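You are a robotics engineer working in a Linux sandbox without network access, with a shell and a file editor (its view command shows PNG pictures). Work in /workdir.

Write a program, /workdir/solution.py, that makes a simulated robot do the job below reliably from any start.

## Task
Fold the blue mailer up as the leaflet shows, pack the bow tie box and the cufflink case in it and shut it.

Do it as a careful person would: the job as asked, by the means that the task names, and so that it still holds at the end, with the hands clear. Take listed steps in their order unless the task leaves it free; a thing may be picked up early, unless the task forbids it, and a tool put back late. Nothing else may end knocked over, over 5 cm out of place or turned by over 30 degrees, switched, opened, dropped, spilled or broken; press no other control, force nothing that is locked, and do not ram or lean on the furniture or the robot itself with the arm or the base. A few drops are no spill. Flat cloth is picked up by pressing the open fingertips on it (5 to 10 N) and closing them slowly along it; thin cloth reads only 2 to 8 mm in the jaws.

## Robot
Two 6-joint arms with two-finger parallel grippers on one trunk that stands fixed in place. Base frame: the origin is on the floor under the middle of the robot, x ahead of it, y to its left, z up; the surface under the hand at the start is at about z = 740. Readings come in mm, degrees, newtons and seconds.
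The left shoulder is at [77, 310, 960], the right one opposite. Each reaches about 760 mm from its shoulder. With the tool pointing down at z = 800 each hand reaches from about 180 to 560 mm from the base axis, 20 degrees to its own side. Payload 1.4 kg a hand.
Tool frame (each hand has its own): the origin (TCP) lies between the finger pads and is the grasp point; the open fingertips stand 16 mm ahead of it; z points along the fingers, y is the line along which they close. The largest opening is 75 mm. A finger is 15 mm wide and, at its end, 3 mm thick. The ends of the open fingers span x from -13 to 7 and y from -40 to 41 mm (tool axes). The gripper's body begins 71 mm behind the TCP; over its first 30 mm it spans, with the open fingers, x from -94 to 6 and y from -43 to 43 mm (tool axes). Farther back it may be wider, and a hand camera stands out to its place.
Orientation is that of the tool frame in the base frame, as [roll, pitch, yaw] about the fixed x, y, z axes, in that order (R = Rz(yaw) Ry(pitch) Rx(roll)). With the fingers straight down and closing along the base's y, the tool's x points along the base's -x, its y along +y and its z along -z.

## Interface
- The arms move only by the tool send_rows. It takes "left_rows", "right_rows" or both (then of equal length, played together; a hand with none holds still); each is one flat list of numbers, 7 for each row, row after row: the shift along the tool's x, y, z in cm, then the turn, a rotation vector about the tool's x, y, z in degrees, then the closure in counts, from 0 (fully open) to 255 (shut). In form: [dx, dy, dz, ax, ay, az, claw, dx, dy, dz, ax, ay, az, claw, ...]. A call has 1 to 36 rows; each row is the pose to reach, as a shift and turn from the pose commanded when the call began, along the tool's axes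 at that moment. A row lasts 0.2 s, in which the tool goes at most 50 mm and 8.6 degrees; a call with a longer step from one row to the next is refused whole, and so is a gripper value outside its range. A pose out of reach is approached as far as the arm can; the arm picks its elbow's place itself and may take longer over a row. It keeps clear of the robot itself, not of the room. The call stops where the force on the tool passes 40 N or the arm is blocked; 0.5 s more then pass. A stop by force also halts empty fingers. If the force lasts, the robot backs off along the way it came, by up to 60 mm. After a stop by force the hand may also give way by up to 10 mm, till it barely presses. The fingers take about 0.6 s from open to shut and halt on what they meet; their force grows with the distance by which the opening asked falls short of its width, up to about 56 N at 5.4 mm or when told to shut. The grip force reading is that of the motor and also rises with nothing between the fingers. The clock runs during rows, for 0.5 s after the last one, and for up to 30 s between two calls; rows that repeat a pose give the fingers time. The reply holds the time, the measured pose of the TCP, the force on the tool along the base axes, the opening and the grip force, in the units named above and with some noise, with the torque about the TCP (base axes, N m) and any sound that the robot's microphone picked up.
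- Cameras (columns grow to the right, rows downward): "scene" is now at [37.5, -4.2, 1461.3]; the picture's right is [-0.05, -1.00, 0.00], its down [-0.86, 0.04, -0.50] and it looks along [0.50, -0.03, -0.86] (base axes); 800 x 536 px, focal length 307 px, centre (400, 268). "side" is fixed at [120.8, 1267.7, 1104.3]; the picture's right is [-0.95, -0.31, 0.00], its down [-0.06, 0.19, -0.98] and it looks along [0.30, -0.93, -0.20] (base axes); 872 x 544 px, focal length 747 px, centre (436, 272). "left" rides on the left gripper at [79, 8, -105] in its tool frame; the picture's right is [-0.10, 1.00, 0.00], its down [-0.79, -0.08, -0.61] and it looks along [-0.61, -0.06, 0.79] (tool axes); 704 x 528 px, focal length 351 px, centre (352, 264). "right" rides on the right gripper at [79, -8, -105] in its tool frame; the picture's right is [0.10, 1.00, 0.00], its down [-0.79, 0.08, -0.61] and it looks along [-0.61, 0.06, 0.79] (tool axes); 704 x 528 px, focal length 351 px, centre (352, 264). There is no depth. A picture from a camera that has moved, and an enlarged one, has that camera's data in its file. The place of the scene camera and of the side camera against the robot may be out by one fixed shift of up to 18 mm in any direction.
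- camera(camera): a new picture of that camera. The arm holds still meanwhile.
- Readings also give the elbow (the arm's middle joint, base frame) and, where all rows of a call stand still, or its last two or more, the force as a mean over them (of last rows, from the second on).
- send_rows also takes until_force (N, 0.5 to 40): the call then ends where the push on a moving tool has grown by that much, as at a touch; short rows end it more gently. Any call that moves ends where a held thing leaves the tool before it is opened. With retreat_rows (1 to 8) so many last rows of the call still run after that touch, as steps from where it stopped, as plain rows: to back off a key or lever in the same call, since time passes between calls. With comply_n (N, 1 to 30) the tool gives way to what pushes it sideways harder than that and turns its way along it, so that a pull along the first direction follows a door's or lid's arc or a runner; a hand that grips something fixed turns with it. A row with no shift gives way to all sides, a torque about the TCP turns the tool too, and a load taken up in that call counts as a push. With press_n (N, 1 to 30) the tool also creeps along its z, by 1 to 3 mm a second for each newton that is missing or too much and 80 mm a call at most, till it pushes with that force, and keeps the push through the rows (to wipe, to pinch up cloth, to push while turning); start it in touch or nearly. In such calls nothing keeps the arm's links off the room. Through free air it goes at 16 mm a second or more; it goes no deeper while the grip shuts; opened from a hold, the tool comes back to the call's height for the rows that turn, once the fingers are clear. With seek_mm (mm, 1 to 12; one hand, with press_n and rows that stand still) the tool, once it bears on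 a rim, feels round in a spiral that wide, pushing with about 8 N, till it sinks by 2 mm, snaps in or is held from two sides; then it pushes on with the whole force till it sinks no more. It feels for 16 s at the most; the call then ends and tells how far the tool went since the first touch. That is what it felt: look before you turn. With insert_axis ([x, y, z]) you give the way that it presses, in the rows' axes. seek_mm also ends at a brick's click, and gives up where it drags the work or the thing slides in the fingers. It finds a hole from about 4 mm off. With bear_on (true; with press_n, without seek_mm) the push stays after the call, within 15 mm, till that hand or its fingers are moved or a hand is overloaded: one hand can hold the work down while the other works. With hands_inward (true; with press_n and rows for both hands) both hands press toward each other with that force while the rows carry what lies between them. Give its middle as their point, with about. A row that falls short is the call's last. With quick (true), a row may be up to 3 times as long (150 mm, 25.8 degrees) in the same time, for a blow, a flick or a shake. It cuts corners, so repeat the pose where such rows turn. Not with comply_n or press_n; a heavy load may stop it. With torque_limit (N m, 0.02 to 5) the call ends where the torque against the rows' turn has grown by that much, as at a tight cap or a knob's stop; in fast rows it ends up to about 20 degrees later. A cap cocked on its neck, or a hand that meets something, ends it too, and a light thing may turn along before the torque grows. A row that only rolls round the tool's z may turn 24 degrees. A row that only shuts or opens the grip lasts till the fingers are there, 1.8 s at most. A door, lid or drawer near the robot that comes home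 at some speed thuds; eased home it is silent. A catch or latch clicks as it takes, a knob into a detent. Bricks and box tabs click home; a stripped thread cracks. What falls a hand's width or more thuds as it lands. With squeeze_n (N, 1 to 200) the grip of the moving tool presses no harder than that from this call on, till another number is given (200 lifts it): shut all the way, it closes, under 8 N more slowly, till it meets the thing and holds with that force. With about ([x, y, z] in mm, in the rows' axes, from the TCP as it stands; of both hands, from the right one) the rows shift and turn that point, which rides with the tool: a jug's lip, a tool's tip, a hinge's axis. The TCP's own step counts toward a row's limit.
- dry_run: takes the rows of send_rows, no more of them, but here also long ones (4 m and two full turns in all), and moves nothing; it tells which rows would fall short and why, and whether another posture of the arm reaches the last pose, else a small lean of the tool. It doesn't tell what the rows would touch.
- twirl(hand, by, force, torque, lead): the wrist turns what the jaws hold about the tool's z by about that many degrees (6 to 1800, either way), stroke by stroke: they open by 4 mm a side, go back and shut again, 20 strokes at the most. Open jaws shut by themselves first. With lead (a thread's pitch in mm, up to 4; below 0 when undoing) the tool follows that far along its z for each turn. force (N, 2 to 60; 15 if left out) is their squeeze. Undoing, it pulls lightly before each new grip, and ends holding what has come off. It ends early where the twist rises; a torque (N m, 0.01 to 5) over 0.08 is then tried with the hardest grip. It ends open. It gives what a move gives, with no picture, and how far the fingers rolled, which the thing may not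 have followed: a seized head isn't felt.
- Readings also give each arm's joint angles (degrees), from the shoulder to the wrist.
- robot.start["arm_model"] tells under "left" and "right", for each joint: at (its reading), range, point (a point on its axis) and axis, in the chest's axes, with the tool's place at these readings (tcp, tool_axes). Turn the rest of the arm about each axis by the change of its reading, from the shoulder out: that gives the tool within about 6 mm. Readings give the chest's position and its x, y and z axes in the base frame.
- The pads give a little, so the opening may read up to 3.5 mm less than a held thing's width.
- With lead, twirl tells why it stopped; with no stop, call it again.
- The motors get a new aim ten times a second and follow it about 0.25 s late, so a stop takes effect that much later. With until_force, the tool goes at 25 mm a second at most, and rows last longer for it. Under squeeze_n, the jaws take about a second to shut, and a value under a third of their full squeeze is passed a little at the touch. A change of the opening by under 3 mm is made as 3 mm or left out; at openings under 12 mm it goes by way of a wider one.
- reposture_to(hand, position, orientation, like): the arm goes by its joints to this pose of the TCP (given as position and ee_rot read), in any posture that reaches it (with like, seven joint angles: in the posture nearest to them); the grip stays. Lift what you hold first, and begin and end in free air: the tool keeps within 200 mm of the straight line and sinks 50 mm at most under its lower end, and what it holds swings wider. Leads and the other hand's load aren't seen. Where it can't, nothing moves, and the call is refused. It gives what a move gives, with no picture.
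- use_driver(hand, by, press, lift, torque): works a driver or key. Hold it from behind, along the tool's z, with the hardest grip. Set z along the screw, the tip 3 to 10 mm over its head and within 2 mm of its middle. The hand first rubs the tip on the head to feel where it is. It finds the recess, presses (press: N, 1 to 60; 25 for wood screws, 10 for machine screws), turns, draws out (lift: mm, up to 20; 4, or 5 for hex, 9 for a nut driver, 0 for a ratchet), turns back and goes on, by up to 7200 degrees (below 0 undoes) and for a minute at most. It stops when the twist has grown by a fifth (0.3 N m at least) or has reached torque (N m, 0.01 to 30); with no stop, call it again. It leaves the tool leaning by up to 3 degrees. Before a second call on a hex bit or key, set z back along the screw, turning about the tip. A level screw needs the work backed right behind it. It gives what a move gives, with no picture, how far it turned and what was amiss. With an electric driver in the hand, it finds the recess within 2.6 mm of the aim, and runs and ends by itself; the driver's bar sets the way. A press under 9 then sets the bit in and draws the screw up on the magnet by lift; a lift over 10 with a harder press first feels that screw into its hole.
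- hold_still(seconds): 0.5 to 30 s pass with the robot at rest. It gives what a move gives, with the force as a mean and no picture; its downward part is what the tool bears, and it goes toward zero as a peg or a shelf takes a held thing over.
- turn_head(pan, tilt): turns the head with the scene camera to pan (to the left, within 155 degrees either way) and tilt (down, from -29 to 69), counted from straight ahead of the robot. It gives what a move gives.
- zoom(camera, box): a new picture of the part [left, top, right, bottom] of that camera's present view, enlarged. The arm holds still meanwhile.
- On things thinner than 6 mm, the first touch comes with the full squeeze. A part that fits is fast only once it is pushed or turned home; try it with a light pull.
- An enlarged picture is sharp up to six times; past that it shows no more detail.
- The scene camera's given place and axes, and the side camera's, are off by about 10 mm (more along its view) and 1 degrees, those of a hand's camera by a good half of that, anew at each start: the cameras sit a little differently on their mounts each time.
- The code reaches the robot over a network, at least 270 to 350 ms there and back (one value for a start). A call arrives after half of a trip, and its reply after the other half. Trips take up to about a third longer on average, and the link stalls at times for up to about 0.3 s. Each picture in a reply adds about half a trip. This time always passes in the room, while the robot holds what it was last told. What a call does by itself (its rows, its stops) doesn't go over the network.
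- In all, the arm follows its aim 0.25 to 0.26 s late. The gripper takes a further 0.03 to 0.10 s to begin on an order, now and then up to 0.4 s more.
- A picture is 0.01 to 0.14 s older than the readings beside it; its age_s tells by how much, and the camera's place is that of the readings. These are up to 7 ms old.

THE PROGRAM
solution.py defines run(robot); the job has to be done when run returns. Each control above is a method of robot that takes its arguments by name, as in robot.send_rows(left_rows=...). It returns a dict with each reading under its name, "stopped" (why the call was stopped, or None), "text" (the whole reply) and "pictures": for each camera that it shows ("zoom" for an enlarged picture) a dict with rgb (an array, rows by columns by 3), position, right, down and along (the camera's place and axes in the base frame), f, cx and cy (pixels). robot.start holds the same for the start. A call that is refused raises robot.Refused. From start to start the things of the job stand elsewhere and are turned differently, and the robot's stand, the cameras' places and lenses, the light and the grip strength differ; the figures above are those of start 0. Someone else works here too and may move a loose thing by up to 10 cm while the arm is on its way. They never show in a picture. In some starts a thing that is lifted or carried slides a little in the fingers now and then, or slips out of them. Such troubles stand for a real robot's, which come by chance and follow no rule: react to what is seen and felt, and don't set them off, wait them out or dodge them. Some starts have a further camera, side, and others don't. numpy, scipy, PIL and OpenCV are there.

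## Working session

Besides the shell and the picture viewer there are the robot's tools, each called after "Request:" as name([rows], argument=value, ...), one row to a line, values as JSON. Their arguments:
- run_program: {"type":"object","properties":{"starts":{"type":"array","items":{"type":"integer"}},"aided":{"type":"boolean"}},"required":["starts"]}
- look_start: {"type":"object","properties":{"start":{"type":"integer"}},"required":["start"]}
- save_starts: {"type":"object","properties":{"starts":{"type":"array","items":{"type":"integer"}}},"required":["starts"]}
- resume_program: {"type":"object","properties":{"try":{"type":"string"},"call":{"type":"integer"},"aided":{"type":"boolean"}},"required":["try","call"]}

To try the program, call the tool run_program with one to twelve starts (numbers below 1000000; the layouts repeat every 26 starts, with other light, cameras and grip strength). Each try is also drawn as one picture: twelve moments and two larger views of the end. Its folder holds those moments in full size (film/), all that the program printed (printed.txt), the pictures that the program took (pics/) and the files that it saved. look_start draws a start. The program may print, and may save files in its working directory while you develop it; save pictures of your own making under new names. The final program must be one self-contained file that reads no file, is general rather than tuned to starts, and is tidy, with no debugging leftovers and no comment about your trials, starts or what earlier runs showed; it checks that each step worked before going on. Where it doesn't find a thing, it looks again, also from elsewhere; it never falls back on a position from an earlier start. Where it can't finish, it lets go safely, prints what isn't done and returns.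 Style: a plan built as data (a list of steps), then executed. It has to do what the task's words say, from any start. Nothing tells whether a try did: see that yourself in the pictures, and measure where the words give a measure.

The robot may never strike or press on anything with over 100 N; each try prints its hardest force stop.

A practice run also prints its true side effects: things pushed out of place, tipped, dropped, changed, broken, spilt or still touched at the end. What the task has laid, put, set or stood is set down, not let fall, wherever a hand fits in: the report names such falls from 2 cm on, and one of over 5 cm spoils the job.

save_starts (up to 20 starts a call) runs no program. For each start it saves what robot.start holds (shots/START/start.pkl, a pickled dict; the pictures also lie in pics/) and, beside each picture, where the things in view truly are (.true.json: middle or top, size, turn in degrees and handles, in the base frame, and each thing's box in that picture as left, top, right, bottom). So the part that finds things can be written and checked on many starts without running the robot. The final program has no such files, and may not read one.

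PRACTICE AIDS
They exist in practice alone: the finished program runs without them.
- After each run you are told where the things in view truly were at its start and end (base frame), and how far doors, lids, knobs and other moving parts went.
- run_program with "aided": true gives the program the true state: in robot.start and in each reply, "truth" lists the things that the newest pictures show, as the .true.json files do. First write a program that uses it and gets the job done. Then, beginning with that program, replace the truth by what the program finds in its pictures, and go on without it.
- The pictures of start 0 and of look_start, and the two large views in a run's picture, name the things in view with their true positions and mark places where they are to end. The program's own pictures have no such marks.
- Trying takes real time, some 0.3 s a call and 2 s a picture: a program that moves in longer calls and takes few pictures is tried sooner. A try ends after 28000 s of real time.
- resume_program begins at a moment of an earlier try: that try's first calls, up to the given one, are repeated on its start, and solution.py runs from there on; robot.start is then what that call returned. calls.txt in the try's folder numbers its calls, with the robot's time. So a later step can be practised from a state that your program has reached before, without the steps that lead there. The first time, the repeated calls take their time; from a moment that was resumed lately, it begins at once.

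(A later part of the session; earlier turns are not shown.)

```bash
cd /workdir && cat src/5_job.py
```

```text
# ---------------------------------------------------------------- the job

FACING = {'x': 438, 'y': 0, 'yaw': -90}
LEANS = (0, 8, 16, 24, 32)
LID_SLANTS = tuple(itertools.product((30, 25, 35), (0, 8, 16)))  # of the working and stopping hand
ROLLED = {'outer': 90, 'top': 82, 'inner': 98}
ARCHED = {'outer': 51, 'top': 42, 'inner': 61}
WINGS = tuple(('wing', side) for side in SIDES)
Berth = namedtuple('Berth', 'place camera hold tilt entry slide')
BERTHS = {BOW_TIE: Berth(vec(-3, 31, CARD), -X, Hold(False, (12, 18), 0), 23, vec(0, -30, 85), 0),
          CUFFLINKS: Berth(vec(10, -25, CARD), -Y, Hold(True, (27,), 8), 0, vec(0, 0, 85), 12)}


def on_side(angles, side):
    return {(name, side): angle for name, angle in angles.items()}


class Job(Workbench):
    """The actions of the plan, the looks that follow them, and the tests of their effect."""

    def __init__(self, robot):
        super().__init__(robot)
        self.lid_side, self.items, self.unsure = None, {}, set(ITEMS)
        self.calibrated, self.presses = set(), dict.fromkeys(SIDES, 0)
        self.groups, self.outcomes, self.up_to_date = [], [], False

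    # -- looking

    def expect(self, groups, *outcomes):
        """Notes for the next look which creases may move, and the states they may end in."""
        self.groups, self.outcomes = groups, [self.mailer.but(angles) for angles in outcomes]

    def hand_views(self):
        """Pictures of the table by each hand's camera, from high up on the arm's own side."""
        for side in SIDES:
            pose = goal(vec(320, 0, TABLE + 160) + 330 * outward(side), leaning(side, 18, -8),
                        step=45, swing=True)
            self.rig.play(hover({side: [pose]}, rest=1))
            view = self.rig.snapshot(side).view
            self.rig.play(hover({side: [self.aside(side)]}))
            yield view

    def look(self):
        """Takes the hands aside and reads the mailer's place and the creases that are in doubt."""
        def closeups():
            for margin in (45, 200, 45):
                corners = np.vstack([corners for guess in guesses for corners in guess.corners()])
                yield self.rig.closeup(corners, margin)

        self.rig.play(hover({side: [self.aside(side)] for side in SIDES}))
        for side, arm in self.arms.items():
            if arm.adrift or np.abs(arm.aim - arm.joints).max() > 2:
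                self.rig.pin_down(side, self.aside(side))
        self.unsure = set(ITEMS)
        guesses = self.outcomes + [self.mailer]
        groups = self.groups or [('back',) if self.mailer['lid'] < 10 else ('lid', 'tuck')]
        for view in itertools.chain(closeups(), self.hand_views()):
            found, share = read_mailer(view, guesses, groups)
            if share > 0.62 and view.shows(view.project(found.origin)):
                self.mailer = found
                if found['lid'] > 20:
                    self.look_from_side()
                self.up_to_date = True
                return self.expect([])
            if share > 0.3:
                guesses = [guess.but({key: found[key] for key in PLACE}) for guess in guesses]
        raise Setback('the mailer cannot be made out')

    def look_from_side(self):
        """Reads the lid and its tuck flap in a hand camera, which sees them in profile."""
        for side in (RIGHT, LEFT):
            pose = self.at(vec(235 * side, -10, 190), slanted(-Y, 0, side * X, 46), opening=OPEN,
                           step=45, swing=True)
            if self.arms[side].reaches(pose):
                self.rig.play(hover({side: [pose]}, rest=1))
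                found, share = read_mailer(self.rig.snapshot(side).view, [self.mailer],
                                           [('lid', 'tuck')])
                self.rig.play(hover({side: [self.aside(side)]}))
                if share > 0.6:
                    self.mailer = self.mailer.but({key: found[key] for key in ('lid', 'tuck')})
                    return

    def item(self, item):
        """An item's place.

        If that is in doubt, it is sought where it was last, then all over the table, then by the
        hand cameras.
        """
        def sightings():
            for point, margin in places:
                for near in red_patches(self.rig.closeup(point, margin), item, self.edge):
                    yield self.rig.closeup(near, 90), near
            for view in self.hand_views():
                for near in red_patches(view, item, self.edge):
                    yield view, near

        if item not in self.unsure:
            return self.items[item]
        places = [(vec(self.edge + 260, y * item.side, TABLE), 270) for y in (-380, 0, 380)]
        if item in self.items:
            places.insert(0, (self.items[item].origin, 130))
        for view, near in sightings():
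            body, share = fit_item(view, item, near, self.mailer)
            if share > 0.55:
                self.items[item] = body
                self.unsure.remove(item)
                return body
        raise Setback(f'the {item.name} is not in view')

    def sight_item(self, item, side):
        """Corrects an item's place by the camera of the hand above it."""
        view, before = self.rig.snapshot(side).view, self.items[item]
        for near in red_patches(view, item, self.edge):
            body, share = fit_item(view, item, near, self.mailer)
            if share > 0.55 and np.linalg.norm(body.origin - before.origin) < 25 \
                    and abs(wrap(body['yaw'] - before['yaw'], 180)) < 12:
                return body.but({'yaw': before['yaw'] + wrap(body['yaw'] - before['yaw'], 180)})
        raise Setback(f'the {item.name} is no longer where it was')

    # -- acting

    def perform(self, candidates):
        """Plays the first list of moves that the arms can follow, if the mailer is still there."""
        moves = self.rig.choose(candidates)
        self.rig.play(moves[0])
        view = self.rig.closeup(np.vstack(self.mailer.corners()), 100)
        swaying = [self.mailer.but({'back': self.mailer['back'] + sway}) for sway in (-7, 0, 7)]
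        if stray_card(view, swaying, 12) > 900:
            raise Setback('the mailer is no longer as it was seen')
        self.rig.play(*moves[1:])

    def withdraw(self):
        """Lets go of any card, draws both hands back along their fingers and takes them aside."""
        for side, arm in self.arms.items():
            opening = min(arm.width + 20, OPEN) if arm.width > 1.5 else 0
            free = arm.here(opening=opening, force=np.zeros(3), step=20)
            ways = [[free, free, free.back(back), free.back(back).but(up * Z, step=30)]
                    for back, up in ((50, 70), (30, 40), (0, 40), (0, 0))]
            for way in ways:
                with contextlib.suppress(Setback):
                    self.rig.play(move({side: way}, squeeze_n=200))
                    break
        for side in SIDES:
            with contextlib.suppress(Setback):
                self.rig.play(move({side: [self.aside(side)]}))
            with contextlib.suppress(Setback):
                self.rig.pin_down(side, self.aside(side))

    def survey(self):
        """Finds the table's edge and the flat blank, and corrects the scene camera by it."""
        for side in SIDES:
            self.rig.pin_down(side, self.aside(side))
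        for pan, tilt in ((0, 62), (0, 50), (20, 62), (-20, 62)):
            self.rig.call('turn_head', pan=pan, tilt=tilt)
            view = self.rig.scene()
            self.edge = find_table_edge(view)
            view.horizon = self.edge + 510
            with contextlib.suppress(Setback):
                blank = search_mailer(view, Mailer({'x': 400}), range(0, 360, 3))
                view = self.rig.closeup(np.vstack(blank.corners()), 45)
                blank, _ = fit_rigid(view, blank, BLANK, blue_ends, (25, 15, 10))
                seen = sight_blank(view, blank, view.camera, blank.origin, (12, 8, 5, 3, 3))
                if len(seen.points) > 0.55 * len(BLANK.points):
                    self.mailer, self.rig.overview.camera = blank, seen.camera
                    self.lid_side = LEFT if abs(wrap(blank['yaw'])) < 90 else RIGHT
                    return

    def calibrate(self, side):
        """Learns the arm's errors from hand camera pictures of the flat blank."""
        before, away, snapshots = self.mailer, outward(side), []
        middle = before.world((0, 40, 0))
        middle = vec(np.clip(middle[0], 380, 450), np.clip(middle[1], -80, 80), TABLE)
        for offset, axes in ((vec(-30, 0, 130) + 150 * away, leaning(side, 10, 0)),
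                             (vec(-90, 0, 70) + 40 * away, leaning(side, 5, 28)),
                             (vec(-20, 0, 60) - 10 * away, leaning(side, 30, 12)),
                             (vec(-80, 0, 100) + 70 * away, leaning(side, 0, -10, -X - 0.6 * away)),
                             (vec(20, 0, 60) + 130 * away, leaning(side, 25, 5, away)),
                             (vec(-40, 0, 70) + 200 * away, leaning(side, 40, 0, away - X))):
            pose = goal(middle + offset, axes, OPEN, step=45, swing=True)
            if self.arms[side].reaches(pose):
                self.rig.play(hover({side: [pose]}, rest=1))
                snapshots.append(self.rig.snapshot(side))
        self.look()
        if np.abs(self.mailer.world(BLANK.points) - before.world(BLANK.points)).max() > 2:
            raise Setback('the mailer was moved while it served as a target')
        self.arms[side].model = calibrate_arm(side, snapshots, self.mailer)
        self.calibrated.add(side)
        if len(self.calibrated) == len(SIDES):
            self.anchor()

    def anchor(self):
        """Shifts the scene camera's frame, in which the arms were checked, onto the robot's."""
        drift = np.mean([arm.model.shift for arm in self.arms.values()], 0) * vec(1, 1, 0)
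        for arm in self.arms.values():
            arm.model.shift = arm.model.shift - drift
        view = self.rig.overview
        view.camera = view.camera._replace(place=view.camera.place - drift)
        view.horizon -= drift[0]
        self.edge -= drift[0]
        self.mailer = self.mailer.but(zip('xy', self.mailer.origin - drift))

    def arm_for(self, item):
        y = self.item(item)['y']
        return item.side if abs(y) < 140 else LEFT if y > 0 else RIGHT

    def transfer(self, item, hold, routes, slide=0.0):
        """Takes an item along the first route that the arm can follow, and tells which arm.

        A route is made for a grasp. It also serves as the way to an item that is in the box.
        """
        body, width = self.item(item), item.size[0 if hold.lengthwise else 1]
        side = self.arm_for(item)
        boxed = self.mailer.floor_under(body.origin) and self.folded(45, 'front')

        def moves(grasp, route):
            way = [stop.but(opening=OPEN) for stop in route[:-1]] if boxed \
                else [grasp.lookout.but(45 * Z, swing=True), grasp.lookout]
            lift = [grasp.goal.but(15 * Z), grasp.goal.but(40 * Z, step=25)]
            return ([hover({side: way}, rest=1)], self.pick_up(side, grasp.goal, width),
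                    self.set_down(side, lift + (route[-2:] if boxed else route), width, slide))

        ways = itertools.product(routes, enumerate(self.grasps(body, side, hold)))
        for make, (index, grasp) in ways:
            route = make(side, grasp)
            if all(map(self.rig.can_play, moves(grasp, route))):
                break
        else:
            raise OutOfReach(f'the {item.name} is out of reach')
        self.rig.play(*moves(grasp, route)[0])
        if not boxed:
            grasp = list(self.grasps(self.sight_item(item, side), side, hold))[index]
        _, taking, carrying = moves(grasp, route)
        self.rig.play(*taking)
        if abs(self.arms[side].width - width) > 6:
            raise Setback(f'the {item.name} is not between the fingers')
        self.items[item] = body.but(zip('xy', route[-1].tip))
        try:
            self.rig.play(*carrying)
        except Setback:
            arm = self.arms[side]
            if arm.opening == 0 and abs(arm.width - width) < 6:
                up = arm.here().but(max(route[0].tip[2] - arm.tip[2], 0) * Z)
                home = [up, route[0], grasp.goal.but(40 * Z, step=35, swing=True), grasp.goal]
                self.rig.play(*self.set_down(side, home, width))
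            raise
        return side

    def park(self, item):
        """Moves an item to the side of the table, clear of the blank and the hands."""
        def route(spin, side, grasp):
            point = vec(max(self.edge + 80, 370), 0, TABLE + grasp.height) + 465 * outward(side)
            place = goal(point, slanted(X, 0, turn(spin * Z) @ outward(side), grasp.lean), step=10)
            return [place.but(40 * Z, step=35, swing=True), place]

        routes = [functools.partial(route, spin) for spin in (0, 30, -30, 60, -60, 90, -90)]
        try:
            self.transfer(item, Hold(False, (5, 15, -5, 25, -15, -25), 0), routes)
        except OutOfReach:
            self.rig.play(*self.rig.choose(self.shoves(self.item(item), self.arm_for(item), item)))

    def pack(self, item):
        """Sets an item in the box, with the hand slanted so that its wrist clears the lid."""
        berth = BERTHS[item]

        def route(side, grasp):
            level = self.at(berth.place + grasp.height * Z - berth.hold.offset * berth.camera,
                            slanted(X, 0, berth.camera, grasp.lean), step=10)
            place = level.turned(self.mailer.world(berth.place - item.size[1] / 2 * Y),
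                                 self.mailer.axes @ X * berth.tilt)
            above = place.but(self.mailer.axes @ berth.entry, step=30)
            return [above.but(170 * outward(side), step=35, swing=True), above, place]

        try:
            side = self.transfer(item, berth.hold, [route], self.mailer.axes @ Y * berth.slide)
        except OutOfReach:
            return self.park(item)
        self.rig.play(move({side: [self.arms[side].here().but(170 * outward(side), step=45)]}))

    def layout(self):
        """Where the flat blank is to lie: across the table, with its lid toward one arm."""
        return Mailer({'x': np.clip(self.edge + 85, 400, 430), 'y': 100 * self.lid_side,
                       'yaw': 90 + 90 * self.lid_side})

    def drag_blank(self):
        """Slides the flat blank toward its place, as far as one stroke can take it."""
        def pose(shift, spin):
            body = self.mailer.but({'yaw': self.mailer['yaw'] + spin})
            return body.but(zip('xy', self.mailer.world(HUB) + shift - body.axes @ HUB))

        def farthest(body):
            return body.world(BLANK.points)[:, 0].max()

        end, shares = self.layout(), (1, 0.6, 0.3, 0)
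        way, angle = end.world(HUB) - self.mailer.world(HUB), wrap(end['yaw'] - self.mailer['yaw'])
        strokes = [(way * a, np.clip(angle, -75, 75) * b) for a in shares for b in shares if a or b]
        strokes.sort(key=lambda s: np.hypot(np.linalg.norm(way - s[0]), 2.6 * (angle - s[1])))
        for shift, spin in strokes:
            poses = [pose(shift * k / 8, spin * k / 8) for k in range(9)]
            if max(map(farthest, poses)) < max(farthest(self.mailer) + 5, self.edge + 525):
                with contextlib.suppress(OutOfReach):
                    self.expect([], poses[-1].state)
                    return self.perform(self.drag_strokes(poses))
        raise Setback('the blank cannot be reached with both hands')

    def bend_up(self, panel):
        side, length, inset, squeeze = (self.lid_side, 61, 30, 14) if panel == 'tuck' \
            else (-self.lid_side, 67, 40, 18)
        near = self.lid_side * X
        self.expect([(panel,)], {panel: 18})
        self.perform(self.peel(side, panel, length, near, inset * near, lean, squeeze=squeeze)
                     for lean in LEANS)

    def raise_back(self):
        self.expect([('back',), ('tuck',)] + [(('back ear', s),) for s in SIDES], {'back': 86})
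        self.perform(self.raise_back_wall(self.lid_side, self.lid_side * X, lean) for lean in LEANS)

    def raise_front(self):
        self.expect([('back',), ('front',)] + [(('front ear', s),) for s in SIDES], {'front': 85})
        self.perform(self.raise_front_wall(-self.lid_side, self.lid_side * X, lean)
                     for lean in LEANS)

    def face_robot(self):
        """Slides the mailer by its front wall toward the place where it is finished."""
        side = RIGHT if (self.mailer.axes @ Y)[1] >= 0 else LEFT
        if self.rig.clicks or abs(wrap(self.mailer['yaw'] - FACING['yaw'])) < 20:
            grips = [(hand, self.side_grip(hand)) for hand in (side, -side)]
        else:
            grips = [(side, self.wall_grip(sign * X, 0 * X, 12)) for sign in (side, -side)]
        _, moves, result = max((self.carry_box(*grip, FACING) for grip in grips),
                               key=lambda way: way[0])
        self.expect([] if self.rig.clicks else [('back',), ('front',)], result.state)
        self.perform([moves] if moves else [])

    @contextlib.contextmanager
    def held_by(self, side):
        """While this lasts, one hand holds the mailer down by its front wall."""
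        grip = self.side_grip(side)
        self.perform([self.take_wall(side, grip, 15)])
        yield grip
        self.rig.play(*self.leave_wall(side, grip))

    def fold_ears(self, side):
        ears = [(wall + ' ear', side) for wall in ('front', 'back')]
        self.expect([('back',), ('front',)] + [(ear,) for ear in ears], dict.fromkeys(ears, 84))
        with self.held_by(-side):
            for wall, ear in zip(('front', 'back'), ears):
                if self.mailer[ear] < 70:
                    self.perform(self.fold_ear(side, wall, lean) for lean in LEANS)
                    self.mailer = self.mailer.but({ear: 84})

    def expect_side(self, side):
        inside = {'front': 88, 'back': 89, ('front ear', side): 89, ('back ear', side): 89}
        self.expect([('back',), (('outer', side),)],
                    on_side(ROLLED, side) | inside, on_side(ARCHED, side))

    def roll_in(self, side):
        self.expect_side(side)
        with self.held_by(-side) as grip:
            if self.mailer['back'] < 87:
                self.perform(self.right_back_wall(side, lean) for lean in (0, 6, 12))
                self.mailer = self.mailer.but({'back': 88})
            self.perform(self.roll_side(side, grip, lean) for lean in (25, 20, 15))

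    def click_in(self, side):
        """Presses a side wall's tabs home; if that has failed before, strokes them down first."""
        self.expect_side(side)
        failures = self.presses[side]
        self.presses[side] += 1
        if failures:
            with self.held_by(-side):
                self.perform(self.stroke_side(side, lean, PINCHES[failures % len(PINCHES)])
                             for lean in (25, 20, 15))
        self.perform(self.seat_tabs(side, lean) for lean in (5, 10))

    def tuck_wings(self):
        self.expect([('lid',)] + [(wing,) for wing in WINGS],
                    {'lid': 52, **dict.fromkeys(WINGS, 88)},
                    {'lid': 14, **dict.fromkeys(WINGS, 52)})
        self.perform(self.fold_wings(39) + self.lower_lid(RIGHT, lean, 39, 70)
                     for lean in (25, 15, 35))

    def bend_tuck(self):
        self.expect([('lid', 'tuck')], {'lid': 46, 'tuck': 72})
        self.perform(self.fold_tuck(RIGHT, *slant) for slant in LID_SLANTS)

    def shut(self):
        self.expect([('lid', 'tuck')], {'lid': 90, 'tuck': 89})
        if self.tuck_inside():
            self.perform(self.press_lid(RIGHT, lean) for lean in (10, 20))
        else:
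            self.perform(self.shut_lid(RIGHT, *slant) for slant in LID_SLANTS)

    # -- testing

    def parked(self, item):
        body = self.item(item)
        reach = np.linalg.norm((body.origin - shoulder(item.side))[:2])
        return abs(body['y']) > 430 and reach < 450

    def packed(self, item):
        """Whether an item lies in the box and, if it can be taken again, clear of the flaps."""
        body = self.item(item)
        u, v, _ = self.mailer.local(body.world(np.pad(footprint(item), ((0, 0), (0, 1))))).T
        inside = np.abs(u).max() < 95 and np.abs(v).max() < 68
        clear = np.abs(u).max() < 84 and v.min() > -52
        return inside and (clear or not BERTHS[item].hold.lengthwise)

    def laid_out(self, slack=1):
        end = self.layout()
        return np.linalg.norm(end.world(HUB) - self.mailer.world(HUB)) < 20 * slack \
            and abs(wrap(end['yaw'] - self.mailer['yaw'])) < 7 * slack

    def facing(self):
        x, y, yaw = (self.mailer[key] - FACING[key] for key in PLACE)
        return abs(x) < 11 and abs(y) < 20 and abs(wrap(yaw)) < 6

    def folded(self, angle, *creases):
        return all(self.mailer[crease] >= angle for crease in creases)

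    def tuck_inside(self):
        """The lid stays down only with its tuck flap inside, which then cannot be seen."""
        _, v, z = self.spot('tuck', 61, {})[0]
        return self.folded(82, 'lid') or v > -62 and z < 60


Step = namedtuple('Step', 'what action done needs tries', defaults=((), 4))


def make_plan(job):
    """The steps in their order. A step's needs are earlier steps that have to hold for it."""
    def step(what, action, done, *args, **how):
        return Step(what, functools.partial(action, *args), done, **how)

    def sided(make):
        return [make(side, job.arms[side].name) for side in SIDES]

    def ears_step(side, name):
        return step(f'fold the {name} ears in', job.fold_ears,
                    lambda: job.folded(70, ('front ear', side), ('back ear', side)), side,
                    needs=[face])

    def side_steps(side, name):
        roll = step(f'roll the {name} side wall in', job.roll_in,
                    lambda: job.folded(75, ('outer', side), ('inner', side)), side, needs=[face])
        return [roll, step(f'click the {name} tabs home', job.click_in,
                           lambda: job.clicked(side), side, needs=[roll])]

    between = step('keep the blank between the hands', job.drag_blank, lambda: job.laid_out(2.2))
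    front = step('bend up the front wall', job.bend_up, lambda: job.folded(11, 'front'), 'front',
                 needs=[between], tries=6)
    flap = step('bend up the tuck flap', job.bend_up,
                lambda: job.folded(10, 'tuck') or job.folded(20, 'back'), 'tuck', needs=[between],
                tries=6)
    face = step('turn the mailer to face the robot', job.face_robot, job.facing, tries=6)
    wings = step('fold the wings into the box', job.tuck_wings,
                 lambda: job.folded(72, *WINGS) and job.folded(30, 'lid'), needs=[face])
    tuck = step('fold the tuck flap', job.bend_tuck,
                lambda: job.tuck_inside() or job.folded(55, 'tuck') and job.mailer['lid'] < 57,
                needs=[wings])
    return [
        step('find the flat mailer', job.survey, lambda: job.mailer is not None, tries=2),
        *sided(lambda side, name: step(f'check the {name} arm against its camera', job.calibrate,
                                       lambda: side in job.calibrated, side)),
        *(step(f'move the {item.name} out of the way', job.park,
               functools.partial(job.parked, item), item, tries=5) for item in ITEMS),
        step('lay the blank out between the hands', job.drag_blank, job.laid_out, tries=8),
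        front,
        flap,
        step('raise the back wall', job.raise_back, lambda: job.folded(70, 'back'), needs=[flap]),
        step('raise the front wall', job.raise_front, lambda: job.folded(72, 'front'),
             needs=[front]),
        face,
        *sided(ears_step),
        *itertools.chain(*sided(side_steps)),
        *(step(f'pack the {item.name}', job.pack, functools.partial(job.packed, item), item,
               needs=[face], tries=5) for item in ITEMS),
        wings,
        tuck,
        step('shut the lid', job.shut, lambda: job.folded(86, 'lid'), needs=[tuck]),
    ]


def carry_out(job, step):
    """Tries a step until its effect is seen; tells whether it was."""
    for attempt in range(step.tries + 1):
        try:
            if job.mailer and not job.up_to_date:
                job.look()
            if step.done():
                return True
            if attempt == step.tries or not all(carry_out(job, need) for need in step.needs):
                return False
            job.up_to_date = False
            step.action()
        except Setback as setback:
            print(f'{step.what}: {setback}')
            job.withdraw()
    return False


def run(robot):
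    job = Job(robot)
    plan = make_plan(job)
    for index, step in enumerate(plan):
        if not carry_out(job, step):
            print('Not done:', '; '.join(left.what for left in plan[index:]))
            return
    print('The mailer is folded, packed and shut.')
```

Request:
run_program(starts=[139,141,118,119,120,121,122,123,124,125,126,127], aided=false)

```text
start 139: the program ran to its end; ended at 839 s after 336 calls; force stops 0; side effects: none; picture: runs/071_start139/film.png
truly, at the start (base frame, mm): blue mailer middle [349.0, -9.0, 741.0], turned -67.0 degrees; bow tie box middle [513.0, 305.0, 749.0], turned 89.0 degrees; blue mailer inside top [353.0, -7.0, 743.0], turned -67.0 degrees; cufflink case middle [268.0, -333.0, 751.0], turned 47.0 degrees; blue mailer right front ear middle [314.0, -156.0, 741.0], turned to -0.0 degrees (shut 90.0, open 0.0); blue mailer front wall middle [265.0, -45.0, 741.0], turned to 0.0 degrees (shut 90.0, open 0.0); blue mailer right outer wall middle [402.0, -130.0, 741.0], turned to -0.0 degrees (shut 90.0, open 0.0); blue mailer right wall top middle [416.0, -164.0, 741.0], turned to 0.0 degrees (shut 90.0, open 0.0); blue mailer right inner wall middle [431.0, -197.0, 741.0], turned to 0.0 degrees (shut 90.0, open 0.0); blue mailer right back ear middle [481.0, -84.0, 741.0], turned to 0.0 degrees (shut 90.0, open 0.0); blue mailer back wall middle [434.0, 28.0, 741.0], turned to -0.0 degrees (shut 90.0, open 0.0); blue mailer left front ear middle [218.0, 66.0, 741.0], turned to -0.0 degrees (shut 90.0, open 0.0); blue mailer left outer wall middle [297.0, 112.0, 741.0], turned to -0.0 degrees (shut 90.0, open 0.0); blue mailer left wall top middle [282.0, 146.0, 741.0], turned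 to 0.0 degrees (shut 90.0, open 0.0); blue mailer left back ear middle [385.0, 139.0, 741.0], turned to 0.0 degrees (shut 90.0, open 0.0); blue mailer right lid wing middle [562.0, -39.0, 741.0], turned to 0.0 degrees (shut 90.0, open 0.0)
truly, at the end (base frame, mm): blue mailer middle [420.0, -7.0, 741.0], turned -87.0 degrees; bow tie box middle [451.0, 6.0, 752.0], turned 93.0 degrees; blue mailer inside top [424.0, -7.0, 743.0], turned -87.0 degrees; cufflink case middle [403.0, -21.0, 754.0], turned 92.0 degrees; blue mailer right front ear middle [391.0, -103.0, 774.0], turned to 89.5 degrees (shut 90.0, open 0.0); blue mailer right wall top middle [424.0, -102.0, 809.0], turned to 88.1 degrees (shut 90.0, open 0.0); blue mailer right outer wall middle [424.0, -105.0, 775.0], turned to 89.6 degrees (shut 90.0, open 0.0); blue mailer left wall top middle [416.0, 88.0, 809.0], turned to 83.6 degrees (shut 90.0, open 0.0); blue mailer left front ear middle [383.0, 87.0, 774.0], turned to 89.5 degrees (shut 90.0, open 0.0); blue mailer right inner wall middle [424.0, -98.0, 776.0], turned to 91.3 degrees (shut 90.0, open 0.0); blue mailer right lid wing middle [425.0, -94.0, 781.0], turned to 89.1 degrees (shut 90.0, open 0.0); blue mailer left outer wall middle [416.0, 91.0, 775.0], turned to 89.6 degrees (shut 90.0, open 0.0)
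truly, parts that move: blue mailer right front ear turns from 90 (shut) to 0 (open) degrees: -0 at the start, -10.5 to 161.7 on the way, 89.5 at the end; blue mailer front wall turns from 90 (shut) to 0 (open) degrees: 0 at the start, 0 to 141.4 on the way, 89.4 at the end; blue mailer right outer wall turns from 90 (shut) to 0 (open) degrees: -0 at the start, -0 to 90.4 on the way, 89.6 at the end; blue mailer right wall top turns from 90 (shut) to 0 (open) degrees: 0 at the start, 0 to 98.6 on the way, 88.1 at the end; blue mailer right inner wall turns from 90 (shut) to 0 (open) degrees: 0 at the start, 0 to 109.7 on the way, 91.3 at the end; blue mailer right back ear turns from 90 (shut) to 0 (open) degrees: 0 at the start, -43.1 to 147.7 on the way, 89.5 at the end; blue mailer back wall turns from 90 (shut) to 0 (open) degrees: -0 at the start, -0 to 150.7 on the way, 90.9 at the end; blue mailer left front ear turns from 90 (shut) to 0 (open) degrees: -0 at the start, -10.5 to 159.6 on the way, 89.5 at the end
The mailer is folded, packed and shut.

start 141: the program ran to its end; ended at 800 s after 328 calls; force stops 0; side effects: none; picture: runs/071_start141/film.png
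truly, at the start (base frame, mm): blue mailer middle [404.0, 32.0, 741.0], turned 125.0 degrees; bow tie box middle [418.0, 324.0, 749.0], turned 175.0 degrees; blue mailer inside top [400.0, 30.0, 743.0], turned 125.0 degrees; cufflink case middle [401.0, -388.0, 751.0], turned 32.0 degrees; blue mailer right inner wall middle [286.0, 200.0, 741.0], turned to 0.0 degrees (shut 90.0, open 0.0); blue mailer right wall top middle [307.0, 170.0, 741.0], turned to 0.0 degrees (shut 90.0, open 0.0); blue mailer left lid wing middle [318.0, -165.0, 741.0], turned to 0.0 degrees (shut 90.0, open 0.0); blue mailer right front ear middle [409.0, 184.0, 741.0], turned to -0.0 degrees (shut 90.0, open 0.0); blue mailer right outer wall middle [328.0, 140.0, 741.0], turned to -0.0 degrees (shut 90.0, open 0.0); blue mailer left back ear middle [399.0, -120.0, 741.0], turned to 0.0 degrees (shut 90.0, open 0.0)
truly, at the end (base frame, mm): blue mailer middle [437.0, 5.0, 741.0], turned -88.0 degrees; bow tie box middle [467.0, 18.0, 752.0], turned -87.0 degrees; blue mailer inside top [441.0, 5.0, 743.0], turned -88.0 degrees; cufflink case middle [417.0, -5.0, 754.0], turned 93.0 degrees; blue mailer left wall top middle [433.0, 100.0, 809.0], turned to 80.6 degrees (shut 90.0, open 0.0); blue mailer left front ear middle [400.0, 99.0, 774.0], turned to 89.5 degrees (shut 90.0, open 0.0); blue mailer right front ear middle [408.0, -91.0, 774.0], turned to 89.5 degrees (shut 90.0, open 0.0); blue mailer right wall top middle [441.0, -90.0, 809.0], turned to 80.9 degrees (shut 90.0, open 0.0); blue mailer left outer wall middle [433.0, 103.0, 775.0], turned to 89.7 degrees (shut 90.0, open 0.0); blue mailer right outer wall middle [441.0, -93.0, 775.0], turned to 89.7 degrees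 (shut 90.0, open 0.0); blue mailer left inner wall middle [433.0, 96.0, 777.0], turned to 98.8 degrees (shut 90.0, open 0.0); blue mailer right inner wall middle [441.0, -86.0, 777.0], turned to 98.4 degrees (shut 90.0, open 0.0); blue mailer left lid wing middle [435.0, 92.0, 781.0], turned to 89.1 degrees (shut 90.0, open 0.0); blue mailer right lid wing middle [442.0, -82.0, 781.0], turned to 89.1 degrees (shut 90.0, open 0.0)
truly, parts that move: blue mailer right inner wall turns from 90 (shut) to 0 (open) degrees: 0 at the start, 0 to 99.6 on the way, 98.4 at the end; blue mailer right wall top turns from 90 (shut) to 0 (open) degrees: 0 at the start, 0 to 99 on the way, 80.9 at the end; blue mailer left lid wing turns from 90 (shut) to 0 (open) degrees: 0 at the start, -0.1 to 91.9 on the way, 89.1 at the end; blue mailer right front ear turns from 90 (shut) to 0 (open) degrees: -0 at the start, -7.6 to 159.8 on the way, 89.5 at the end; blue mailer right outer wall turns from 90 (shut) to 0 (open) degrees: -0 at the start, -0 to 90.4 on the way, 89.7 at the end; blue mailer left back ear turns from 90 (shut) to 0 (open) degrees: 0 at the start, -29.5 to 152.9 on the way, 89.5 at the end; blue mailer right back ear turns from 90 (shut) to 0 (open) degrees: 0 at the start, -29.5 to 153.3 on the way, 89.5 at the end; blue mailer tuck flap turns from 90 (shut) to 0 (open) degrees: -0 at the start, -0 to 128.8 on the way, 88.3 at the end
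The mailer is folded, packed and shut.

start 118: the program ran to its end; ended at 806 s after 314 calls; force stops 0; side effects: none; picture: runs/071_start118/film.png
truly, at the start (base frame, mm): blue mailer middle [386.0, 7.0, 741.0], turned -48.0 degrees; bow tie box middle [372.0, 307.0, 749.0], turned -112.0 degrees; blue mailer inside top [389.0, 9.0, 743.0], turned -48.0 degrees; cufflink case middle [224.0, -293.0, 751.0], turned 41.0 degrees; blue mailer left wall top middle [273.0, 132.0, 741.0], turned to 0.0 degrees (shut 90.0, open 0.0); blue mailer left inner wall middle [249.0, 159.0, 741.0], turned to 0.0 degrees (shut 90.0, open 0.0); blue mailer left outer wall middle [298.0, 105.0, 741.0], turned to -0.0 degrees (shut 90.0, open 0.0); blue mailer left back ear middle [373.0, 158.0, 741.0], turned to 0.0 degrees (shut 90.0, open 0.0); blue mailer front wall middle [318.0, -55.0, 741.0], turned to 0.0 degrees (shut 90.0, open 0.0); blue mailer right front ear middle [400.0, -145.0, 741.0], turned to -0.0 degrees (shut 90.0, open 0.0); blue mailer left front ear middle [237.0, 36.0, 741.0], turned to -0.0 degrees (shut 90.0, open 0.0); blue mailer left lid wing middle [448.0, 213.0, 741.0], turned to 0.0 degrees (shut 90.0, open 0.0); blue mailer back wall middle [455.0, 69.0, 741.0], turned to -0.0 degrees (shut 90.0, open 0.0); blue mailer right outer wall middle [475.0, -92.0, 741.0], turned to -0.0 degrees (shut 90.0, open 0.0); blue mailer right wall top middle [499.0, -119.0, 741.0], turned to 0.0 degrees (shut 90.0, open 0.0); blue mailer lid middle [523.0, 129.0, 741.0], turned to -0.0 degrees (shut 90.0, open 0.0)
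truly, at the end (base frame, mm): blue mailer middle [437.0, 5.0, 741.0], turned -85.0 degrees; bow tie box middle [468.0, 19.0, 752.0], turned -85.0 degrees; blue mailer inside top [441.0, 5.0, 743.0], turned -85.0 degrees; cufflink case middle [422.0, -8.0, 754.0], turned 95.0 degrees; blue mailer left wall top middle [429.0, 100.0, 809.0], turned to 81.4 degrees (shut 90.0, open 0.0); blue mailer left front ear middle [396.0, 97.0, 774.0], turned to 89.5 degrees (shut 90.0, open 0.0); blue mailer left outer wall middle [429.0, 103.0, 775.0], turned to 89.6 degrees (shut 90.0, open 0.0); blue mailer right front ear middle [412.0, -93.0, 774.0], turned to 89.5 degrees (shut 90.0, open 0.0); blue mailer left inner wall middle [429.0, 96.0, 777.0], turned to 98.0 degrees (shut 90.0, open 0.0); blue mailer right wall top middle [445.0, -90.0, 809.0], turned to 84.0 degrees (shut 90.0, open 0.0); blue mailer left lid wing middle [431.0, 92.0, 781.0], turned to 89.1 degrees (shut 90.0, open 0.0)
truly, parts that move: blue mailer left wall top turns from 90 (shut) to 0 (open) degrees: 0 at the start, -0.1 to 98.6 on the way, 81.4 at the end; blue mailer left inner wall turns from 90 (shut) to 0 (open) degrees: 0 at the start, 0 to 99.3 on the way, 98 at the end; blue mailer left outer wall turns from 90 (shut) to 0 (open) degrees: -0 at the start, -0 to 90.4 on the way, 89.6 at the end; blue mailer left back ear turns from 90 (shut) to 0 (open) degrees: 0 at the start, -46.1 to 151.5 on the way, 89.5 at the end; blue mailer front wall turns from 90 (shut) to 0 (open) degrees: 0 at the start, 0 to 139 on the way, 89.4 at the end; blue mailer right front ear turns from 90 (shut) to 0 (open) degrees: -0 at the start, -6.3 to 161.2 on the way, 89.5 at the end; blue mailer left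 front ear turns from 90 (shut) to 0 (open) degrees: -0 at the start, -6.3 to 161.3 on the way, 89.5 at the end; blue mailer left lid wing turns from 90 (shut) to 0 (open) degrees: 0 at the start, 0 to 90.4 on the way, 89.1 at the end
The mailer is folded, packed and shut.

start 119: the program ran to its end; ended at 847 s after 336 calls; force stops 0; side effects: none; picture: runs/071_start119/film.png
truly, at the start (base frame, mm): blue mailer middle [508.0, -26.0, 741.0], turned 46.0 degrees; bow tie box middle [525.0, 390.0, 749.0], turned 122.0 degrees; blue mailer inside top [505.0, -24.0, 743.0], turned 46.0 degrees; cufflink case middle [510.0, -256.0, 751.0], turned -168.0 degrees; blue mailer tuck flap middle [314.0, 163.0, 741.0], turned to -0.0 degrees (shut 90.0, open 0.0); blue mailer lid middle [377.0, 102.0, 741.0], turned to -0.0 degrees (shut 90.0, open 0.0); blue mailer left lid wing middle [298.0, 22.0, 741.0], turned to 0.0 degrees (shut 90.0, open 0.0); blue mailer left back ear middle [358.0, -49.0, 741.0], turned to 0.0 degrees (shut 90.0, open 0.0); blue mailer left inner wall middle [365.0, -173.0, 741.0], turned to 0.0 degrees (shut 90.0, open 0.0); blue mailer left wall top middle [390.0, -147.0, 741.0], turned to 0.0 degrees (shut 90.0, open 0.0); blue mailer back wall middle [442.0, 38.0, 741.0], turned to -0.0 degrees (shut 90.0, open 0.0); blue mailer left outer wall middle [416.0, -121.0, 741.0], turned to -0.0 degrees (shut 90.0, open 0.0); blue mailer right lid wing middle [455.0, 182.0, 741.0], turned to 0.0 degrees (shut 90.0, open 0.0); blue mailer right back ear middle [528.0, 124.0, 741.0], turned to 0.0 degrees (shut 90.0, open 0.0); blue mailer left front ear middle [488.0, -177.0, 741.0], turned to -0.0 degrees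 (shut 90.0, open 0.0); blue mailer right outer wall middle [600.0, 68.0, 741.0], turned to -0.0 degrees (shut 90.0, open 0.0)
truly, at the end (base frame, mm): blue mailer middle [442.0, -2.0, 741.0], turned -85.0 degrees; bow tie box middle [473.0, 6.0, 752.0], turned 95.0 degrees; blue mailer inside top [446.0, -1.0, 743.0], turned -85.0 degrees; cufflink case middle [425.0, -14.0, 754.0], turned -85.0 degrees; blue mailer right front ear middle [418.0, -99.0, 774.0], turned to 89.5 degrees (shut 90.0, open 0.0); blue mailer right wall top middle [450.0, -97.0, 809.0], turned to 80.8 degrees (shut 90.0, open 0.0); blue mailer left wall top middle [434.0, 93.0, 809.0], turned to 80.6 degrees (shut 90.0, open 0.0); blue mailer left front ear middle [402.0, 90.0, 774.0], turned to 89.5 degrees (shut 90.0, open 0.0)
truly, parts that move: blue mailer tuck flap turns from 90 (shut) to 0 (open) degrees: -0 at the start, -0 to 123.3 on the way, 88.2 at the end; blue mailer lid turns from 90 (shut) to 0 (open) degrees: -0 at the start, -16.2 to 91.4 on the way, 91.4 at the end; blue mailer left lid wing turns from 90 (shut) to 0 (open) degrees: 0 at the start, -0.7 to 91.3 on the way, 89.1 at the end; blue mailer left back ear turns from 90 (shut) to 0 (open) degrees: 0 at the start, -54.3 to 156.2 on the way, 89.5 at the end; blue mailer left inner wall turns from 90 (shut) to 0 (open) degrees: 0 at the start, 0 to 109.8 on the way, 98.7 at the end; blue mailer left wall top turns from 90 (shut) to 0 (open) degrees: 0 at the start, 0 to 98.4 on the way, 80.6 at the end; blue mailer back wall turns from 90 (shut) to 0 (open) degrees: -0 at the start, -0 to 153.8 on the way, 90.9 at the end; blue mailer left outer wall turns from 90 (shut) to 0 (open) degrees: -0 at the start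, -0 to 90.5 on the way, 89.7 at the end
The mailer is folded, packed and shut.

start 120: the program ran to its end; ended at 893 s after 355 calls; force stops 0; side effects: none; picture: runs/071_start120/film.png
truly, at the start (base frame, mm): blue mailer middle [372.0, -27.0, 741.0], turned -83.0 degrees; bow tie box middle [512.0, 273.0, 749.0], turned -146.0 degrees; blue mailer inside top [376.0, -26.0, 743.0], turned -83.0 degrees; cufflink case middle [273.0, -410.0, 751.0], turned 21.0 degrees; blue mailer right wall top middle [393.0, -194.0, 741.0], turned to 0.0 degrees (shut 90.0, open 0.0); blue mailer right inner wall middle [398.0, -230.0, 741.0], turned to 0.0 degrees (shut 90.0, open 0.0); blue mailer right outer wall middle [388.0, -158.0, 741.0], turned to -0.0 degrees (shut 90.0, open 0.0); blue mailer left outer wall middle [356.0, 104.0, 741.0], turned to -0.0 degrees (shut 90.0, open 0.0); blue mailer left front ear middle [267.0, 82.0, 741.0], turned to -0.0 degrees (shut 90.0, open 0.0); blue mailer left wall top middle [351.0, 141.0, 741.0], turned to 0.0 degrees (shut 90.0, open 0.0); blue mailer right front ear middle [297.0, -159.0, 741.0], turned to -0.0 degrees (shut 90.0, open 0.0); blue mailer left inner wall middle [347.0, 177.0, 741.0], turned to 0.0 degrees (shut 90.0, open 0.0); blue mailer right back ear middle [478.0, -136.0, 741.0], turned to 0.0 degrees (shut 90.0, open 0.0); blue mailer front wall middle [281.0, -38.0, 741.0], turned to 0.0 degrees (shut 90.0, open 0.0); blue mailer left back ear middle [448.0, 105.0, 741.0], turned to 0.0 degrees (shut 90.0, open 0.0); blue mailer back wall middle [464.0, -15.0, 741.0], turned to -0.0 degrees (shut 90.0, open 0.0)
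truly, at the end (base frame, mm): blue mailer middle [425.0, 7.0, 741.0], turned -86.0 degrees; bow tie box middle [456.0, 15.0, 752.0], turned -86.0 degrees; blue mailer inside top [429.0, 7.0, 743.0], turned -86.0 degrees; cufflink case middle [407.0, -7.0, 754.0], turned 94.0 degrees; blue mailer right front ear middle [399.0, -90.0, 774.0], turned to 89.5 degrees (shut 90.0, open 0.0); blue mailer left wall top middle [418.0, 102.0, 809.0], turned to 87.1 degrees (shut 90.0, open 0.0); blue mailer right wall top middle [432.0, -88.0, 809.0], turned to 81.1 degrees (shut 90.0, open 0.0); blue mailer left front ear middle [385.0, 99.0, 774.0], turned to 89.5 degrees (shut 90.0, open 0.0); blue mailer left outer wall middle [418.0, 105.0, 775.0], turned to 89.6 degrees (shut 90.0, open 0.0); blue mailer right outer wall middle [432.0, -91.0, 775.0], turned to 89.7 degrees (shut 90.0, open 0.0)
truly, parts that move: blue mailer right wall top turns from 90 (shut) to 0 (open) degrees: 0 at the start, -0.1 to 98.3 on the way, 81.1 at the end; blue mailer right inner wall turns from 90 (shut) to 0 (open) degrees: 0 at the start, 0 to 109.9 on the way, 98.2 at the end; blue mailer right outer wall turns from 90 (shut) to 0 (open) degrees: -0 at the start, -0 to 90.4 on the way, 89.7 at the end; blue mailer left outer wall turns from 90 (shut) to 0 (open) degrees: -0 at the start, -0 to 90.4 on the way, 89.6 at the end; blue mailer left front ear turns from 90 (shut) to 0 (open) degrees: -0 at the start, -10.9 to 158.9 on the way, 89.5 at the end; blue mailer left wall top turns from 90 (shut) to 0 (open) degrees: 0 at the start, 0 to 98.6 on the way, 87.1 at the end; blue mailer right front ear turns from 90 (shut) to 0 (open) degrees: -0 at the start, -10.9 to 161.9 on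 the way, 89.5 at the end; blue mailer left inner wall turns from 90 (shut) to 0 (open) degrees: 0 at the start, 0 to 109.4 on the way, 92.3 at the end
The mailer is folded, packed and shut.

start 121: the program ran to its end; ended at 826 s after 325 calls; force stops 0; side effects: none; picture: runs/071_start121/film.png
truly, at the start (base frame, mm): blue mailer middle [364.0, -75.0, 741.0], turned -26.0 degrees; bow tie box middle [558.0, 273.0, 749.0], turned 92.0 degrees; blue mailer inside top [366.0, -71.0, 743.0], turned -26.0 degrees; cufflink case middle [527.0, -327.0, 751.0], turned 98.0 degrees; blue mailer left back ear middle [294.0, 60.0, 741.0], turned to 0.0 degrees (shut 90.0, open 0.0); blue mailer left lid wing middle [343.0, 140.0, 741.0], turned to 0.0 degrees (shut 90.0, open 0.0); blue mailer back wall middle [404.0, 9.0, 741.0], turned to -0.0 degrees (shut 90.0, open 0.0); blue mailer lid middle [444.0, 91.0, 741.0], turned to -0.0 degrees (shut 90.0, open 0.0); blue mailer left outer wall middle [245.0, -17.0, 741.0], turned to -0.0 degrees (shut 90.0, open 0.0); blue mailer left wall top middle [212.0, -1.0, 741.0], turned to -0.0 degrees (shut 90.0, open 0.0); blue mailer left inner wall middle [179.0, 14.0, 741.0], turned to -0.0 degrees (shut 90.0, open 0.0); blue mailer tuck flap middle [481.0, 170.0, 741.0], turned to -0.0 degrees (shut 90.0, open 0.0); blue mailer left front ear middle [215.0, -104.0, 741.0], turned to -0.0 degrees (shut 90.0, open 0.0); blue mailer right lid wing middle [545.0, 43.0, 741.0], turned to 0.0 degrees (shut 90.0, open 0.0); blue mailer right back ear middle [513.0, -45.0, 741.0], turned to 0.0 degrees (shut 90.0, open 0.0); blue mailer front wall middle [324.0, -158.0, 741.0], turned to 0.0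 degrees (shut 90.0, open 0.0)
truly, at the end (base frame, mm): blue mailer middle [424.0, 7.0, 741.0], turned -88.0 degrees; bow tie box middle [456.0, 15.0, 752.0], turned 92.0 degrees; blue mailer inside top [428.0, 7.0, 743.0], turned -88.0 degrees; cufflink case middle [407.0, -8.0, 754.0], turned 93.0 degrees; blue mailer left wall top middle [420.0, 102.0, 809.0], turned to 81.2 degrees (shut 90.0, open 0.0); blue mailer left front ear middle [387.0, 100.0, 774.0], turned to 89.5 degrees (shut 90.0, open 0.0); blue mailer right front ear middle [395.0, -90.0, 774.0], turned to 89.5 degrees (shut 90.0, open 0.0); blue mailer right wall top middle [428.0, -89.0, 809.0], turned to 86.6 degrees (shut 90.0, open 0.0); blue mailer left outer wall middle [420.0, 105.0, 775.0], turned to 89.7 degrees (shut 90.0, open 0.0); blue mailer left inner wall middle [420.0, 98.0, 777.0], turned to 98.2 degrees (shut 90.0, open 0.0); blue mailer right outer wall middle [428.0, -92.0, 775.0], turned to 89.6 degrees (shut 90.0, open 0.0); blue mailer left lid wing middle [421.0, 94.0, 781.0], turned to 89.1 degrees (shut 90.0, open 0.0); blue mailer right inner wall middle [428.0, -85.0, 776.0], turned to 92.8 degrees (shut 90.0, open 0.0); blue mailer left back ear middle [452.0, 103.0, 773.0], turned to 89.5 degrees (shut 90.0, open 0.0); blue mailer right lid wing middle [429.0, -81.0, 781.0], turned to 89.1 degrees (shut 90.0, open 0.0)
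truly, parts that move: blue mailer left back ear turns from 90 (shut) to 0 (open) degrees: 0 at the start, -46.7 to 152.2 on the way, 89.5 at the end; blue mailer left lid wing turns from 90 (shut) to 0 (open) degrees: 0 at the start, 0 to 90 on the way, 89.1 at the end; blue mailer back wall turns from 90 (shut) to 0 (open) degrees: -0 at the start, -0 to 151.6 on the way, 91 at the end; blue mailer lid turns from 90 (shut) to 0 (open) degrees: -0 at the start, -11.3 to 91.3 on the way, 91.3 at the end; blue mailer left outer wall turns from 90 (shut) to 0 (open) degrees: -0 at the start, -0 to 90.4 on the way, 89.7 at the end; blue mailer left wall top turns from 90 (shut) to 0 (open) degrees: -0 at the start, -0.1 to 98.2 on the way, 81.2 at the end; blue mailer left inner wall turns from 90 (shut) to 0 (open) degrees: -0 at the start, -0 to 100.7 on the way, 98.2 at the end; blue mailer tuck flap turns from 90 (shut) to 0 (open) degrees: -0 at the start, -0 to 126.4 on the way, 88.3 at the end
The mailer is folded, packed and shut.

start 122: the program ran to its end; ended at 815 s after 321 calls; force stops 0; side effects: none; picture: runs/071_start122/film.png
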